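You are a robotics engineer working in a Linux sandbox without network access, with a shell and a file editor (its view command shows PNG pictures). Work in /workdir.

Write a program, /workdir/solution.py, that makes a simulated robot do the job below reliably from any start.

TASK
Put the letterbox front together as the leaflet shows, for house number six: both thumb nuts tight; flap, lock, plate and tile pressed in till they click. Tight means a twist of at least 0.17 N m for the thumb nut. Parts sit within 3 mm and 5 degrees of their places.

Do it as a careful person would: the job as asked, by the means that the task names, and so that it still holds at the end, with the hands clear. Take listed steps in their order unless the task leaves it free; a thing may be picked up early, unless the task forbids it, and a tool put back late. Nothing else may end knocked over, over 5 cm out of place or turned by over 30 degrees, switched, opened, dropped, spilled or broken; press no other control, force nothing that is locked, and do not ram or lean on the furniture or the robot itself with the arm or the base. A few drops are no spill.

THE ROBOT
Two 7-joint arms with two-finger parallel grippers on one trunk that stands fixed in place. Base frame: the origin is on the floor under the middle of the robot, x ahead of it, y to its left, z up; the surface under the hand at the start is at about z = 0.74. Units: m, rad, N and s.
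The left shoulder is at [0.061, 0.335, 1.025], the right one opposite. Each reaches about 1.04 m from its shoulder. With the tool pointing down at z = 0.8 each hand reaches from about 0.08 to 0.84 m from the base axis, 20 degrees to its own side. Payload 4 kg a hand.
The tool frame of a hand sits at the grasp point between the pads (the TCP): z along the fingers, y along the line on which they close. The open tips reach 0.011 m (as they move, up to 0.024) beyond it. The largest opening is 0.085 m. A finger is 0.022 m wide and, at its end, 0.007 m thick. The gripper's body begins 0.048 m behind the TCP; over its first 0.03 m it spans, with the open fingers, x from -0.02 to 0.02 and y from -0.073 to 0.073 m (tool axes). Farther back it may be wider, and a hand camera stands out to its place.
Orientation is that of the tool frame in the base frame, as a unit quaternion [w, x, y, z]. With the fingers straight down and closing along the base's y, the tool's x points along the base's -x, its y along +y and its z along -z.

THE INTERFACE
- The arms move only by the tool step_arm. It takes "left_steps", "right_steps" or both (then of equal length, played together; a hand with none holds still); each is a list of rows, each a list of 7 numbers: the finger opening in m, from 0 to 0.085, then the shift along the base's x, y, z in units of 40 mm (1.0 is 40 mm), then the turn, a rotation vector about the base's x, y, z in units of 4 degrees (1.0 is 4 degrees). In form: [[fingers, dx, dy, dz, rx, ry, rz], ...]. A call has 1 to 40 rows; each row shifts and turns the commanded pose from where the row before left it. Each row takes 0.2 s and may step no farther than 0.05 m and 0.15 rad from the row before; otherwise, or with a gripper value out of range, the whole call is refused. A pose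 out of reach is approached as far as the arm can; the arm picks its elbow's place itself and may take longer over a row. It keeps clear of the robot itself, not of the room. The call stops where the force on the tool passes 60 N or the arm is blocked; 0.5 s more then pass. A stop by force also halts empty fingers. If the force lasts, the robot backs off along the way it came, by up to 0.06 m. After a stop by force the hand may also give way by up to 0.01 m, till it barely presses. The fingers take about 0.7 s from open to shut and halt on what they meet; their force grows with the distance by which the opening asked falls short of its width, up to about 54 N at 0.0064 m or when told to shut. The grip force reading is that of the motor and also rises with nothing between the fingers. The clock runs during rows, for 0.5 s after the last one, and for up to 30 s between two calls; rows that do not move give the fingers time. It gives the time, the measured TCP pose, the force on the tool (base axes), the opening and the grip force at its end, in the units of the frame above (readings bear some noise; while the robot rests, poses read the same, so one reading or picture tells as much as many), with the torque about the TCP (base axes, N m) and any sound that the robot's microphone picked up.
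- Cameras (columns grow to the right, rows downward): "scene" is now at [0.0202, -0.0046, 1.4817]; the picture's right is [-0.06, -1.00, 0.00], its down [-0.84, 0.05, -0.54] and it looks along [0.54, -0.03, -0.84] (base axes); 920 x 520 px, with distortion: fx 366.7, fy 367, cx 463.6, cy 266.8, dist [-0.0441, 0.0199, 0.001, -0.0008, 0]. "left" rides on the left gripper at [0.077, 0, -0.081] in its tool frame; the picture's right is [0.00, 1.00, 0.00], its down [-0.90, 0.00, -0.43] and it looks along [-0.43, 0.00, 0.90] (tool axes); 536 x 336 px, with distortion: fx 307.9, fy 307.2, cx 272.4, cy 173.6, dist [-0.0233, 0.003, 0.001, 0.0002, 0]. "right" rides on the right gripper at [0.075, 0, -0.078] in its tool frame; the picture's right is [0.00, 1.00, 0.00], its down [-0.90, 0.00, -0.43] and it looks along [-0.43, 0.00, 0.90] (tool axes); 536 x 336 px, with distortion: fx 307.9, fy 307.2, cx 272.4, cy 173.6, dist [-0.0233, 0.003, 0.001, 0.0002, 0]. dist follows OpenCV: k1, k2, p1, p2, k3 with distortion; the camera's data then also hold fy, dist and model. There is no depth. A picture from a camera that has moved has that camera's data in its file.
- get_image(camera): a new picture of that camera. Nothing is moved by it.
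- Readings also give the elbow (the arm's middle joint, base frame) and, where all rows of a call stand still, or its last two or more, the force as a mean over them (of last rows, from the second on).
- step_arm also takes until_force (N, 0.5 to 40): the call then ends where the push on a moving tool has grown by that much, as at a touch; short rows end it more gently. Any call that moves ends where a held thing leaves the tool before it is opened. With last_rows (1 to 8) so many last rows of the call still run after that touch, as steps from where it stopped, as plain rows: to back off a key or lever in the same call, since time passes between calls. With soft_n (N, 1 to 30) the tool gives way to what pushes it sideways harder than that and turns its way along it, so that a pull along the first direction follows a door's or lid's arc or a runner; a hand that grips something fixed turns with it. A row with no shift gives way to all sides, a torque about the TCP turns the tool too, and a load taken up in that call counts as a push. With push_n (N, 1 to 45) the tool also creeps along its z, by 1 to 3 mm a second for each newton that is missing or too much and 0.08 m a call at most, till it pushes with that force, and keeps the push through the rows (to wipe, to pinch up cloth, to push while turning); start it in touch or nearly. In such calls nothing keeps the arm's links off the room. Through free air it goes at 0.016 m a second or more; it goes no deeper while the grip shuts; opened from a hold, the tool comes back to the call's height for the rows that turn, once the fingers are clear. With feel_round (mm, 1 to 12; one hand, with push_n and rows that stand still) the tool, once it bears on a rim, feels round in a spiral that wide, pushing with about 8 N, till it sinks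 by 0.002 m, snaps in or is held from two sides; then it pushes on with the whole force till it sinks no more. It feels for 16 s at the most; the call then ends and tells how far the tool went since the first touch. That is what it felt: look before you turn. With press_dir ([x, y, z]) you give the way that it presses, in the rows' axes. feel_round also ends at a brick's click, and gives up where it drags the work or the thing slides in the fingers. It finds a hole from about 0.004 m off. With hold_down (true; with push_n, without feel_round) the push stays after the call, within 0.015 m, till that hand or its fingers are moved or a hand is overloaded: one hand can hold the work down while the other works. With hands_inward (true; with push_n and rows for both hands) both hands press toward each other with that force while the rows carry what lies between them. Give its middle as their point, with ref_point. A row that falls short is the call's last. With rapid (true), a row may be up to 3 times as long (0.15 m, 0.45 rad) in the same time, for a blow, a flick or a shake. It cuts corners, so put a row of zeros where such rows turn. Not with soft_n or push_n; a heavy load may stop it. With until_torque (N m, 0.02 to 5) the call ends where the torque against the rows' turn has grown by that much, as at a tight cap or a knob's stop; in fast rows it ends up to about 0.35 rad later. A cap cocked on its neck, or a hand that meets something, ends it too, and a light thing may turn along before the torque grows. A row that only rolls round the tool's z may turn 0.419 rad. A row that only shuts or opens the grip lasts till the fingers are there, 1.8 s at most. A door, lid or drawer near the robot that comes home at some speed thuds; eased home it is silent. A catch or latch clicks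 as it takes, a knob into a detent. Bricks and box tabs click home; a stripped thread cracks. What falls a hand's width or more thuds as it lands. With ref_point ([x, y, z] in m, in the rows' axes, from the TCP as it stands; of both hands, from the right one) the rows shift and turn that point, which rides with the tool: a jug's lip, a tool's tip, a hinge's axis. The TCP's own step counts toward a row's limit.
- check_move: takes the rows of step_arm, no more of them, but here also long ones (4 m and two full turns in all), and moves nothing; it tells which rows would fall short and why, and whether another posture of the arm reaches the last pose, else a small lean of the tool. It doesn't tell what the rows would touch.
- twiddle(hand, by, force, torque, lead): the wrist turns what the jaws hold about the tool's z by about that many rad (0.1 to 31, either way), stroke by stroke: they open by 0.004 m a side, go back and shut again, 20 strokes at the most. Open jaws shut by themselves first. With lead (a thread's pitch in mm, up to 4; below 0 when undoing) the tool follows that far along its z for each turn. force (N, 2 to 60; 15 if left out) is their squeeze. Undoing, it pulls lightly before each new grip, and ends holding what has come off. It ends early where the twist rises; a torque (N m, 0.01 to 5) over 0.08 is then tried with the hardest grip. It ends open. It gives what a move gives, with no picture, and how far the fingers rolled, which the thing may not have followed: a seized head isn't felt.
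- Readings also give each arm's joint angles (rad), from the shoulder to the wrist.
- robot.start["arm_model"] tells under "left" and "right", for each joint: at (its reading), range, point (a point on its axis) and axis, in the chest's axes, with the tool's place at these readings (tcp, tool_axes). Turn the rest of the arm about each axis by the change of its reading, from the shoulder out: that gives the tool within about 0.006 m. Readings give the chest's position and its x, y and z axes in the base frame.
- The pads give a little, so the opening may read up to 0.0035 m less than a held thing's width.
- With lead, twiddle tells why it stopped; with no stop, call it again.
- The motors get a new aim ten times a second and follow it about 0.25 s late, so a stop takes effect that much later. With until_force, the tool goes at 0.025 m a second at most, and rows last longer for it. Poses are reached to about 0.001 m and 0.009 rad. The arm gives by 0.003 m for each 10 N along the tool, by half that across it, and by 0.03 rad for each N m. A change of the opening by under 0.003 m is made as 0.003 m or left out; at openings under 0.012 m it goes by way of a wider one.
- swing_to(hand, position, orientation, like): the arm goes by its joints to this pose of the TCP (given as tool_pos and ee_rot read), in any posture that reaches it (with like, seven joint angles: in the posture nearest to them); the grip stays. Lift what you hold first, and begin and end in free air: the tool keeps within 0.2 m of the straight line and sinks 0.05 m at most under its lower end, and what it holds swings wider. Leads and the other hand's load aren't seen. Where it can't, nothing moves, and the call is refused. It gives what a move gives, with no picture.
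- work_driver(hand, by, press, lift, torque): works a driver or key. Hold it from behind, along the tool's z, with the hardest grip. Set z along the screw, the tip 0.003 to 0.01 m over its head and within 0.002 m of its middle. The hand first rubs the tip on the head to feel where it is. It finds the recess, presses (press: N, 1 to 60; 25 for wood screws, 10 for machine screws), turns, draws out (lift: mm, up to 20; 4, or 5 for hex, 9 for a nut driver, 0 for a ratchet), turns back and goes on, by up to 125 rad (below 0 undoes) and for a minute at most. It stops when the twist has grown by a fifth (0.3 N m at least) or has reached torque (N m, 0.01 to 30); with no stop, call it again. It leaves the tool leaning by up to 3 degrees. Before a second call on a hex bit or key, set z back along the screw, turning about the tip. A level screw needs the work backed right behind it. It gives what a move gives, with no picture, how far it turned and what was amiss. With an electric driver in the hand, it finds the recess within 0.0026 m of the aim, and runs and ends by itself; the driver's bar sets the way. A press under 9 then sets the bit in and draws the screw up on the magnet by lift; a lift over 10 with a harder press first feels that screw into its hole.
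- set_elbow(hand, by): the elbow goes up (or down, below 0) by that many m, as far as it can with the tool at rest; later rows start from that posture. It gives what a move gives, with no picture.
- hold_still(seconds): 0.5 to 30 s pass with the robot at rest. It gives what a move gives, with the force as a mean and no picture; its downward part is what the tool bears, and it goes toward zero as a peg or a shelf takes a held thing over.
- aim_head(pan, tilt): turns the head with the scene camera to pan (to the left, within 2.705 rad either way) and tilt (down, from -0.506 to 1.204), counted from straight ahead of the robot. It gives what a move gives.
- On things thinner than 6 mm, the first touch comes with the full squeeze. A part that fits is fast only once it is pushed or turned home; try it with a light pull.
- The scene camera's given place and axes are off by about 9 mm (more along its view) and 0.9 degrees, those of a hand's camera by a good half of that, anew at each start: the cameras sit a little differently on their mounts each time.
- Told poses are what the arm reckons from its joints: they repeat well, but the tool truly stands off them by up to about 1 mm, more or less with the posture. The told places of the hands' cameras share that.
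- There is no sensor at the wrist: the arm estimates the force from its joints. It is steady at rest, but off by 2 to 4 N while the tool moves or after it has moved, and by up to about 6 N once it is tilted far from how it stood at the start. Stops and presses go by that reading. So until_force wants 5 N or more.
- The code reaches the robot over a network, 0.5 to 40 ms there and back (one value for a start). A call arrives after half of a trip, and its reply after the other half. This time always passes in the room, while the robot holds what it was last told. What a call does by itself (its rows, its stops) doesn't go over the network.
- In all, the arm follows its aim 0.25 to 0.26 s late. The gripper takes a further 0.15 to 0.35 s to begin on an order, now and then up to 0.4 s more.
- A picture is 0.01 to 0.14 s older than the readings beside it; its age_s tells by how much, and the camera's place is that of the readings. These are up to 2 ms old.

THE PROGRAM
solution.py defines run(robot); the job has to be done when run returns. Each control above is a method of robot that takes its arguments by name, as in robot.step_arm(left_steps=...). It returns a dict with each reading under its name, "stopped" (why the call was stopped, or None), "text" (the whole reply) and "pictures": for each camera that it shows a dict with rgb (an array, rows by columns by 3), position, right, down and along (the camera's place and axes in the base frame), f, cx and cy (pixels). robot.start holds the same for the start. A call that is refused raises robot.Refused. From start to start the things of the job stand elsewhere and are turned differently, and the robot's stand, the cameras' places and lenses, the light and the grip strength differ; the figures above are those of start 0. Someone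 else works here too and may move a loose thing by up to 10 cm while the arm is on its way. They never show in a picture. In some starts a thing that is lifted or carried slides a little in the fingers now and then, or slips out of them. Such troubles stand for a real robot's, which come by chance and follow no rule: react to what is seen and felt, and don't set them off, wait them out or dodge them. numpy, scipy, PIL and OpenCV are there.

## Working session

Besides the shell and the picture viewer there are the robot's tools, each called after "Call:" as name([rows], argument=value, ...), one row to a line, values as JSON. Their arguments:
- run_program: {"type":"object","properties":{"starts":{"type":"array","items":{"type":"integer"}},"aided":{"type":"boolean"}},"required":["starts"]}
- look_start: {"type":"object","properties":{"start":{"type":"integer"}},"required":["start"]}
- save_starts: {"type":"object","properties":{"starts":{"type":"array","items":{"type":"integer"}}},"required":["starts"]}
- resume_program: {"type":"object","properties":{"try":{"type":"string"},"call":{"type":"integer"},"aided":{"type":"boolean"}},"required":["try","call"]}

Start 0 reads:
time_s: 0.0
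left_tool_pos: [0.5326, 0.1072, 1.0083]
left_ee_rot: [-0.001, 0.0, 1.0, 0.0]
left_ft_force: [0.0, 0.0, 0.0]
left_ft_torque: [0.0, 0.0, 0.0]
left_width: 0.0853
left_finger_force: 0.1
left_joint angles: [0.129, 0.607, -0.576, 1.234, 0.319, 1.389, 2.464]
left_elbow: [0.296, 0.3061, 1.372]
right_tool_pos: [0.4337, -0.3274, 1.0752]
right_ee_rot: [0.001, -0.001, 1.0, 0.0]
right_ft_force: [0.0, 0.0, 0.0]
right_ft_torque: [0.0, 0.0, 0.0]
right_width: 0.0853
right_finger_force: 0.1
right_joint angles: [2.128, -0.668, 1.388, 1.627, 0.66, 1.639, 2.407]
right_elbow: [0.2049, -0.542, 1.3591]
chest position: [-0.0002, 0.0001, 1.0249]
chest axes: [[1.0, 0.0004, 0.0], [-0.0004, 1.0, 0.0], [0.0, 0.0, 1.0]]
head pan, tilt: [-0.061, 1.002]
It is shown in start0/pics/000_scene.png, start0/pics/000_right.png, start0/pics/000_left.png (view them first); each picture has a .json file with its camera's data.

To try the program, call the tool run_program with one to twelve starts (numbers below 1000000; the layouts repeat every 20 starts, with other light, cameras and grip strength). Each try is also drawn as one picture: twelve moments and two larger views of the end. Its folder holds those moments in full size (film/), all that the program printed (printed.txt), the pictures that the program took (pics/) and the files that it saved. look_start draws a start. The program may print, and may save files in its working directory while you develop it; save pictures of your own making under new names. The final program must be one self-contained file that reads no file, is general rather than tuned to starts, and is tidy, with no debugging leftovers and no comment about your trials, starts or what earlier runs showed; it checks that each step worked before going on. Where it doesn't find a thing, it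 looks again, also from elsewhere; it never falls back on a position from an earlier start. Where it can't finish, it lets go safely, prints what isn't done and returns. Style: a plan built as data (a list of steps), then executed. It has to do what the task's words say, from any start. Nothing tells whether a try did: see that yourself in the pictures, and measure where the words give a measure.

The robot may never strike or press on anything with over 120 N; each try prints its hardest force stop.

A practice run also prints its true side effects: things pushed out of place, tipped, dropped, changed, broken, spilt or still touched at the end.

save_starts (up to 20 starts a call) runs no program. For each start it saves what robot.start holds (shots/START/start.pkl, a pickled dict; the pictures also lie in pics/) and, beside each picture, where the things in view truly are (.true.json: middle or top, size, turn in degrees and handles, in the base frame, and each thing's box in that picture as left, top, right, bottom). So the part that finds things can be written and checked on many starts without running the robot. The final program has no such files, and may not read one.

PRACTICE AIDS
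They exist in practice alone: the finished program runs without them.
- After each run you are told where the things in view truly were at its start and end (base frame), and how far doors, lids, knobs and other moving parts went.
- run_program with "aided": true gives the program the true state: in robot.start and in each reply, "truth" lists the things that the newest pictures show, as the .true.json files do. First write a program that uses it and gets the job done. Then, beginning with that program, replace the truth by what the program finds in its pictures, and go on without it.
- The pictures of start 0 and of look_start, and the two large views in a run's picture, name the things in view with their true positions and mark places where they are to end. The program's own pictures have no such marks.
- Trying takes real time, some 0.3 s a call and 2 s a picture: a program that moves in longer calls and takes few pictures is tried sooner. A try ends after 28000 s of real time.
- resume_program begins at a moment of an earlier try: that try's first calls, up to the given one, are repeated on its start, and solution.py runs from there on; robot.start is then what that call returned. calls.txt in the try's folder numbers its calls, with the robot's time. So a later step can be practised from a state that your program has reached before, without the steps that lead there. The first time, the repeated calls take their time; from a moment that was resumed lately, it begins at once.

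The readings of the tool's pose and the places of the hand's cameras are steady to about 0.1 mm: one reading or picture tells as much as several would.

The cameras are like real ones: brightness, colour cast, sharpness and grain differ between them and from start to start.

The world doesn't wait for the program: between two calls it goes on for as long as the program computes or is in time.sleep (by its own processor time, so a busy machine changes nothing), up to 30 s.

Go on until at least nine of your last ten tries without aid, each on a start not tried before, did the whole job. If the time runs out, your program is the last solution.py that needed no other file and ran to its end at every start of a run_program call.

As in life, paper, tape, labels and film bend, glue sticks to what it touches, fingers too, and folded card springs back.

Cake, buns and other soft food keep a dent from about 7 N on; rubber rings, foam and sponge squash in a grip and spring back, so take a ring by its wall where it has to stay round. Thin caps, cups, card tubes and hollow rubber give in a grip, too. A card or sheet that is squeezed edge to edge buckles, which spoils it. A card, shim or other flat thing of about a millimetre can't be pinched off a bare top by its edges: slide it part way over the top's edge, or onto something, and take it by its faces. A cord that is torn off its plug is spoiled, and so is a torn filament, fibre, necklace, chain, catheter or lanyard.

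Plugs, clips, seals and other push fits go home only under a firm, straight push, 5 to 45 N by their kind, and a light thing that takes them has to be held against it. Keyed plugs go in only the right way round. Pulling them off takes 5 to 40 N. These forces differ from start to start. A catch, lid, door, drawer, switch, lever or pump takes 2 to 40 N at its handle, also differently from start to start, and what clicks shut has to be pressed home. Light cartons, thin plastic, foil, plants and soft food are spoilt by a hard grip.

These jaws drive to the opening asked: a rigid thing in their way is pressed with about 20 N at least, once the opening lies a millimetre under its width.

```bash
cd /workdir; ls -laR . | head -50; cat start0/pics/*.json; nproc; python3 -c "import cv2, scipy, numpy; print(cv2.__version__, scipy.__version__, numpy.__version__)"
```

```text
.:
total 16
drwxr-xr-x  4 agent agent 4096 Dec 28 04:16 .
drwxr-xr-x 22 root  root  4096 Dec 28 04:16 ..
drwxr-xr-x  2 agent agent 4096 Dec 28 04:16 pics
drwxr-xr-x  3 agent agent 4096 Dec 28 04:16 start0

./pics:
total 8
drwxr-xr-x 2 agent agent 4096 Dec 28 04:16 .
drwxr-xr-x 4 agent agent 4096 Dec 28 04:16 ..

./start0:
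total 12
drwxr-xr-x 3 agent agent 4096 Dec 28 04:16 .
drwxr-xr-x 4 agent agent 4096 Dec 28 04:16 ..
drwxr-xr-x 2 agent agent 4096 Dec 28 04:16 pics

./start0/pics:
total 1004
drwxr-xr-x 2 agent agent   4096 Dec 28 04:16 .
drwxr-xr-x 3 agent agent   4096 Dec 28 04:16 ..
-rw-r--r-- 1 agent agent    264 Jan  1  1970 000_left.json
-rw-r--r-- 1 agent agent 209191 Jan  1  1970 000_left.png
-rw-r--r-- 1 agent agent    271 Jan  1  1970 000_right.json
-rw-r--r-- 1 agent agent 257535 Jan  1  1970 000_right.png
-rw-r--r-- 1 agent agent    275 Jan  1  1970 000_scene.json
-rw-r--r-- 1 agent agent 532604 Jan  1  1970 000_scene.png
{"position": [0.4553, 0.1073, 1.0899], "right": [-0.0, 1.0, -0.0], "down": [0.9022, 0.0, 0.4314], "along": [0.4314, -0.0001, -0.9022], "f": 307.9, "cx": 272.4, "cy": 173.6, "fy": 307.2, "dist": [-0.0233, 0.003, 0.001, 0.0002, 0], "model": "radial", "age_s": 0.021}{"position": [0.3583, -0.3279, 1.1538], "right": [-0.0012, 1.0, 0.0001], "down": [0.9007, 0.001, 0.4345], "along": [0.4345, 0.0007, -0.9007], "f": 307.9, "cx": 272.4, "cy": 173.6, "fy": 307.2, "dist": [-0.0233, 0.003, 0.001, 0.0002, 0], "model": "radial", "age_s": 0.029}{"position": [0.0202, -0.0046, 1.4817], "right": [-0.06, -0.9982, 0.0], "down": [-0.841, 0.0506, -0.5387], "along": [0.5377, -0.0323, -0.8425], "f": 366.7, "cx": 463.6, "cy": 266.8, "fy": 367.0, "dist": [-0.0441, 0.0199, 0.001, -0.0008, 0], "model": "radial", "age_s": 0.043}2
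4.12.0 1.16.1 2.3.5
```

View /workdir/start0/pics/000_scene.png

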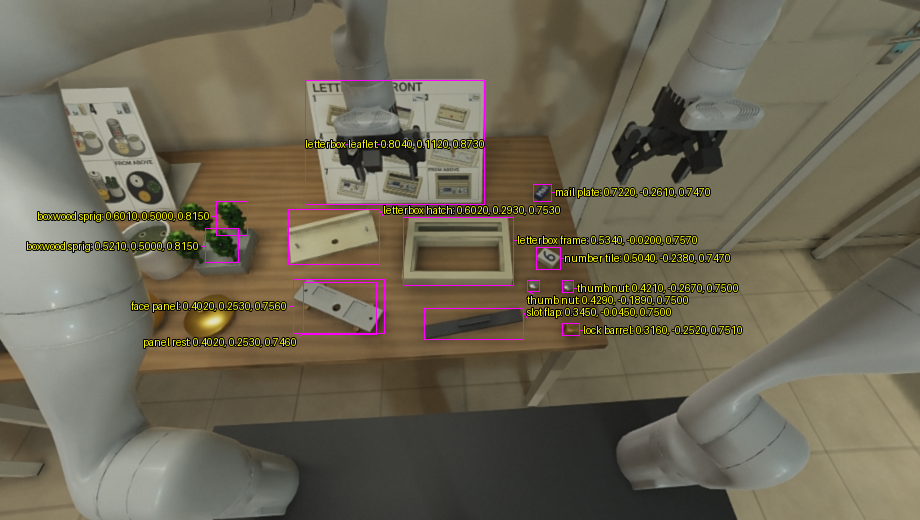

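View /workdir/start0/pics/000_right.png

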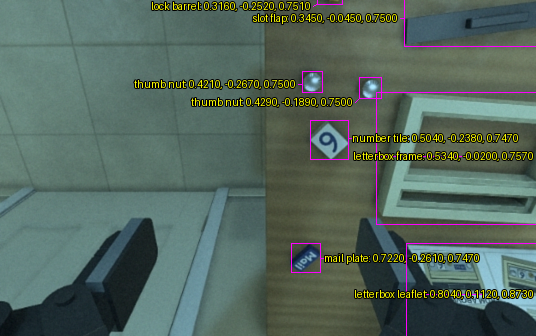

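View /workdir/start0/pics/000_left.png

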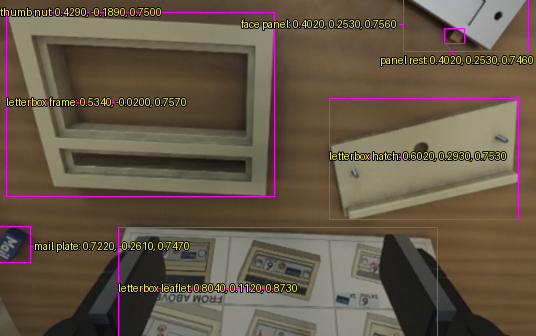

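Call:
save_starts(starts=[0,1,2,3,4,5,6,7,8,9,10,11,12,13,14,15,16,17,18,19])

```text
shots/0: start.pkl, pics/000_scene.true.json, pics/000_right.true.json, pics/000_left.true.json
shots/1: start.pkl, pics/000_scene.true.json, pics/000_right.true.json, pics/000_left.true.json
shots/2: start.pkl, pics/000_scene.true.json, pics/000_right.true.json, pics/000_left.true.json
shots/3: start.pkl, pics/000_scene.true.json, pics/000_right.true.json, pics/000_left.true.json
shots/4: start.pkl, pics/000_scene.true.json, pics/000_right.true.json, pics/000_left.true.json
shots/5: start.pkl, pics/000_scene.true.json, pics/000_right.true.json, pics/000_left.true.json
shots/6: start.pkl, pics/000_scene.true.json, pics/000_right.true.json, pics/000_left.true.json
shots/7: start.pkl, pics/000_scene.true.json, pics/000_right.true.json, pics/000_left.true.json
shots/8: start.pkl, pics/000_scene.true.json, pics/000_right.true.json, pics/000_left.true.json
shots/9: start.pkl, pics/000_scene.true.json, pics/000_right.true.json, pics/000_left.true.json
shots/10: start.pkl, pics/000_scene.true.json, pics/000_right.true.json, pics/000_left.true.json
shots/11: start.pkl, pics/000_scene.true.json, pics/000_right.true.json, pics/000_left.true.json
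shots/12: start.pkl, pics/000_scene.true.json, pics/000_right.true.json, pics/000_left.true.json
shots/13: start.pkl, pics/000_scene.true.json, pics/000_right.true.json, pics/000_left.true.json
shots/14: start.pkl, pics/000_scene.true.json, pics/000_right.true.json, pics/000_left.true.json
shots/15: start.pkl, pics/000_scene.true.json, pics/000_right.true.json, pics/000_left.true.json
shots/16: start.pkl, pics/000_scene.true.json, pics/000_right.true.json, pics/000_left.true.json
shots/17: start.pkl, pics/000_scene.true.json, pics/000_right.true.json, pics/000_left.true.json
shots/18: start.pkl, pics/000_scene.true.json, pics/000_right.true.json, pics/000_left.true.json
shots/19: start.pkl, pics/000_scene.true.json, pics/000_right.true.json, pics/000_left.true.json
```

Call:
look_start(start=1)

```text
time_s: 0.0
left_tool_pos: [0.4405, 0.1308, 1.0933]
left_ee_rot: [0.0, -0.001, 1.0, 0.0]
left_ft_force: [0.0, 0.0, 0.0]
left_ft_torque: [0.0, 0.0, 0.0]
left_width: 0.0852
left_finger_force: 0.0
left_joint angles: [0.087, 0.332, -0.572, 1.36, 0.178, 1.499, 2.494]
left_elbow: [0.1939, 0.3248, 1.4239]
right_tool_pos: [0.4656, -0.2804, 1.0969]
right_ee_rot: [0.001, 0.0, 1.0, 0.0]
right_ft_force: [0.0, 0.0, 0.0]
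right_ft_torque: [0.0, 0.0, 0.0]
right_width: 0.0852
right_finger_force: 0.0
right_joint angles: [-0.674, 0.503, -1.312, 1.407, 0.485, 1.592, 2.55]
right_elbow: [0.2078, -0.4611, 1.3961]
chest position: [-0.0002, -0.0, 1.0249]
chest axes: [[1.0, 0.0004, 0.0], [-0.0004, 1.0, 0.0], [0.0, 0.0, 1.0]]
head pan, tilt: [-0.084, 0.97]
pictures: runs/002_start1/pics/000_scene.png, runs/002_start1/pics/000_right.png, runs/002_start1/pics/000_left.png
```

```bash
cd /workdir; cat shots/0/pics/000_scene.true.json; echo; ls shots/0 shots/0/pics; python3 -c "
import pickle
s=pickle.load(open('shots/0/start.pkl','rb'))
for k,v in s.items():
    if k=='pictures':
        for c,p in v.items(): print(c,{a:(b if a!='rgb' else b.shape) for a,b in p.items()})
    else: print(k,repr(v))
"
```

```text
{"time_s": 0.0, "things": [{"name": "letterbox frame", "centre": [0.534, -0.02, 0.757], "size": [0.25, 0.182, 0.034], "yaw": -93.0, "tilt": 0, "foot_top_z": [0.74, 0.774], "box": [403, 217, 513, 285]}, {"name": "letterbox hatch", "centre": [0.602, 0.293, 0.753], "size": [0.214, 0.102, 0.026], "yaw": -75.0, "tilt": 0, "foot_top_z": [0.74, 0.766], "box": [288, 209, 379, 264]}, {"name": "face panel", "centre": [0.402, 0.253, 0.756], "size": [0.202, 0.056, 0.008], "yaw": -117.0, "tilt": 0, "foot_top_z": [0.752, 0.76], "box": [293, 279, 384, 333]}, {"name": "slot flap", "centre": [0.345, -0.045, 0.75], "size": [0.214, 0.03, 0.021], "yaw": -82.0, "tilt": 0, "foot_top_z": [0.74, 0.761], "box": [424, 308, 523, 339]}, {"name": "thumb nut", "centre": [0.429, -0.189, 0.75], "size": [0.025, 0.025, 0.02], "yaw": -31.0, "tilt": 0, "foot_top_z": [0.74, 0.76], "box": [527, 280, 539, 291]}, {"name": "thumb nut", "centre": [0.421, -0.267, 0.75], "size": [0.025, 0.025, 0.02], "yaw": -100.0, "tilt": 0, "foot_top_z":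 [0.74, 0.76], "box": [562, 280, 573, 292]}, {"name": "lock barrel", "centre": [0.316, -0.252, 0.751], "size": [0.023, 0.023, 0.029], "yaw": -99.0, "tilt": 77, "foot_top_z": [0.736, 0.765], "box": [562, 323, 579, 335]}, {"name": "mail plate", "centre": [0.722, -0.261, 0.747], "size": [0.05, 0.024, 0.015], "yaw": -40.0, "tilt": 0, "foot_top_z": [0.74, 0.755], "box": [533, 184, 551, 201]}, {"name": "number tile", "centre": [0.504, -0.238, 0.747], "size": [0.034, 0.044, 0.015], "yaw": -43.0, "tilt": 0, "foot_top_z": [0.74, 0.755], "box": [536, 247, 560, 269]}, {"name": "letterbox leaflet", "centre": [0.804, 0.112, 0.873], "size": [0.42, 0.193, 0.265], "yaw": -93.0, "tilt": 0, "foot_top_z": [0.74, 1.005], "box": [305, 80, 484, 204]}, {"name": "panel rest", "centre": [0.402, 0.253, 0.746], "size": [0.144, 0.072, 0.012], "yaw": -117.0, "tilt": 0, "foot_top_z": [0.74, 0.752], "box": [303, 282, 376, 334]}, {"name": "boxwood sprig", "centre": [0.521, 0.5, 0.815], "size": [0.045, 0.045, 0.138], "yaw": -90.0, "tilt": 1, "foot_top_z": [0.745, 0.885], "box": [205, 228, 238, 262]}, {"name": "boxwood sprig", "centre": [0.601, 0.5, 0.815], "size": [0.045, 0.045, 0.138], "yaw": -90.0, "tilt": 1, "foot_top_z": [0.745, 0.885], "box": [216, 201, 247, 235]}]}
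shots/0:
pics
start.pkl

shots/0/pics:
000_left.json
000_left.png
000_left.true.json
000_right.json
000_right.png
000_right.true.json
000_scene.json
000_scene.png
000_scene.true.json
stopped None
text 'time_s: 0.0\nleft_tool_pos: [0.5326, 0.1072, 1.0083]\nleft_ee_rot: [-0.001, 0.0, 1.0, 0.0]\nleft_ft_force: [0.0, 0.0, 0.0]\nleft_ft_torque: [0.0, 0.0, 0.0]\nleft_width: 0.0853\nleft_finger_force: 0.1\nleft_joint angles: [0.129, 0.607, -0.576, 1.234, 0.319, 1.389, 2.464]\nleft_elbow: [0.296, 0.3061, 1.372]\nright_tool_pos: [0.4337, -0.3274, 1.0752]\nright_ee_rot: [0.001, -0.001, 1.0, 0.0]\nright_ft_force: [0.0, 0.0, 0.0]\nright_ft_torque: [0.0, 0.0, 0.0]\nright_width: 0.0853\nright_finger_force: 0.1\nright_joint angles: [2.128, -0.668, 1.388, 1.627, 0.66, 1.639, 2.407]\nright_elbow: [0.2049, -0.542, 1.3591]\nchest position: [-0.0002, 0.0001, 1.0249]\nchest axes: [[1.0, 0.0004, 0.0], [-0.0004, 1.0, 0.0], [0.0, 0.0, 1.0]]\nhead pan, tilt: [-0.061, 1.002]'
time_s 0.0
left_tool_pos [0.5326, 0.1072, 1.0083]
left_ee_rot [-0.001, 0.0, 1.0, 0.0]
left_ft_force [0.0, 0.0, 0.0]
left_ft_torque [0.0, 0.0, 0.0]
left_width 0.0853
left_finger_force 0.1
left_joint angles [0.129, 0.607, -0.576, 1.234, 0.319, 1.389, 2.464]
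left_elbow [0.296, 0.3061, 1.372]
right_tool_pos [0.4337, -0.3274, 1.0752]
right_ee_rot [0.001, -0.001, 1.0, 0.0]
right_ft_force [0.0, 0.0, 0.0]
right_ft_torque [0.0, 0.0, 0.0]
right_width 0.0853
right_finger_force 0.1
right_joint angles [2.128, -0.668, 1.388, 1.627, 0.66, 1.639, 2.407]
right_elbow [0.2049, -0.542, 1.3591]
chest position [-0.0002, 0.0001, 1.0249]
chest axes [[1.0, 0.0004, 0.0], [-0.0004, 1.0, 0.0], [0.0, 0.0, 1.0]]
head pan, tilt [-0.061, 1.002]
scene {'position': array([ 0.0202, -0.0046,  1.4817]), 'right': array([-0.06  , -0.9982,  0.    ]), 'down': array([-0.841 ,  0.0506, -0.5387]), 'along': array([ 0.5377, -0.0323, -0.8425]), 'f': 366.7, 'cx': 463.6, 'cy': 266.8, 'fy': 367.0, 'dist': array([-0.0441,  0.0199,  0.001 , -0.0008,  0.    ]), 'model': 'radial', 'age_s': 0.043, 'rgb': (520, 920, 3)}
right {'position': array([ 0.3583, -0.3279,  1.1538]), 'right': array([-1.2e-03,  1.0e+00,  1.0e-04]), 'down': array([0.9007, 0.001 , 0.4345]), 'along': array([ 4.345e-01,  7.000e-04, -9.007e-01]), 'f': 307.9, 'cx': 272.4, 'cy': 173.6, 'fy': 307.2, 'dist': array([-0.0233,  0.003 ,  0.001 ,  0.0002,  0.    ]), 'model': 'radial', 'age_s': 0.029, 'rgb': (336, 536, 3)}
left {'position': array([0.4553, 0.1073, 1.0899]), 'right': array([-0.,  1., -0.]), 'down': array([0.9022, 0.    , 0.4314]), 'along': array([ 4.314e-01, -1.000e-04, -9.022e-01]), 'f': 307.9, 'cx': 272.4, 'cy': 173.6, 'fy': 307.2, 'dist': array([-0.0233,  0.003 ,  0.001 ,  0.0002,  0.    ]), 'model': 'radial', 'age_s': 0.021, 'rgb': (336, 536, 3)}
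arm_model {'left': {'at': [0.12828, 0.60668, -0.57526, 1.23482, 0.32009, 1.39015, 2.46388], 'range': [[-3.05433, 3.05433], [-2.19911, 2.19911], [-3.05433, 3.05433], [0.03491, 2.53073], [-3.05433, 3.05433], [-2.04204, 2.04204], [-3.05433, 3.05433]], 'point': [[0.06, 0.33, -0.1284], [0.0607, 0.3353, 0.0], [0.1805, 0.3263, 0.1728], [0.2959, 0.306, 0.3477], [0.4521, 0.1725, 0.312], [0.5331, 0.1071, 0.2929], [0.5328, 0.1069, 0.1254]], 'axis': [[0.0, 0.0, -1.0], [0.128, 0.9918, 0.0], [0.5654, -0.073, 0.8216], [0.5507, 0.7749, -0.3102], [0.7661, -0.6168, -0.1806], [0.627, 0.779, -0.0007], [-0.0012, 0.0001, -1.0]], 'slides': [False, False, False, False, False, False, False], 'tcp': [0.5326, 0.1069, -0.0166], 'tool_axes': [[-1.0, 0.0, 0.0012], [0.0, 1.0, 0.0001], [-0.0012, 0.0001, -1.0]]}, 'right': {'at': [2.12756, -0.66898, 1.38701, 1.6263, 0.65921, 1.63904, 2.40733], 'range': [[-3.05433, 3.05433], [-2.19911, 2.19911], [-3.05433, 3.05433], [0.03491, 2.53073], [-3.05433, 3.05433], [-2.04204, 2.04204], [-3.05433, 3.05433]], 'point': [[0.06, -0.33, -0.1284], [0.0646, -0.3272, 0.0], [0.1389, -0.4346, 0.165], [0.2043, -0.5418, 0.334], [0.3549, -0.3987, 0.3524], [0.4331, -0.3276, 0.3598], [0.4333, -0.3275, 0.1923]], 'axis': [[0.0, 0.0, 1.0], [-0.8489, -0.5285, 0.0], [-0.3278, 0.5265, -0.7845], [-0.5628, 0.5581, 0.6097], [-0.7395, -0.6695, -0.0697], [-0.671, 0.7414, -0.0017], [-0.0023, 0.0002, 1.0]], 'slides': [False, False, False, False, False, False, False], 'tcp': [0.4337, -0.3275, 0.0503], 'tool_axes': [[-1.0, -0.0013, -0.0023], [-0.0013, 1.0, -0.0002], [0.0023, -0.0002, -1.0]]}}
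```

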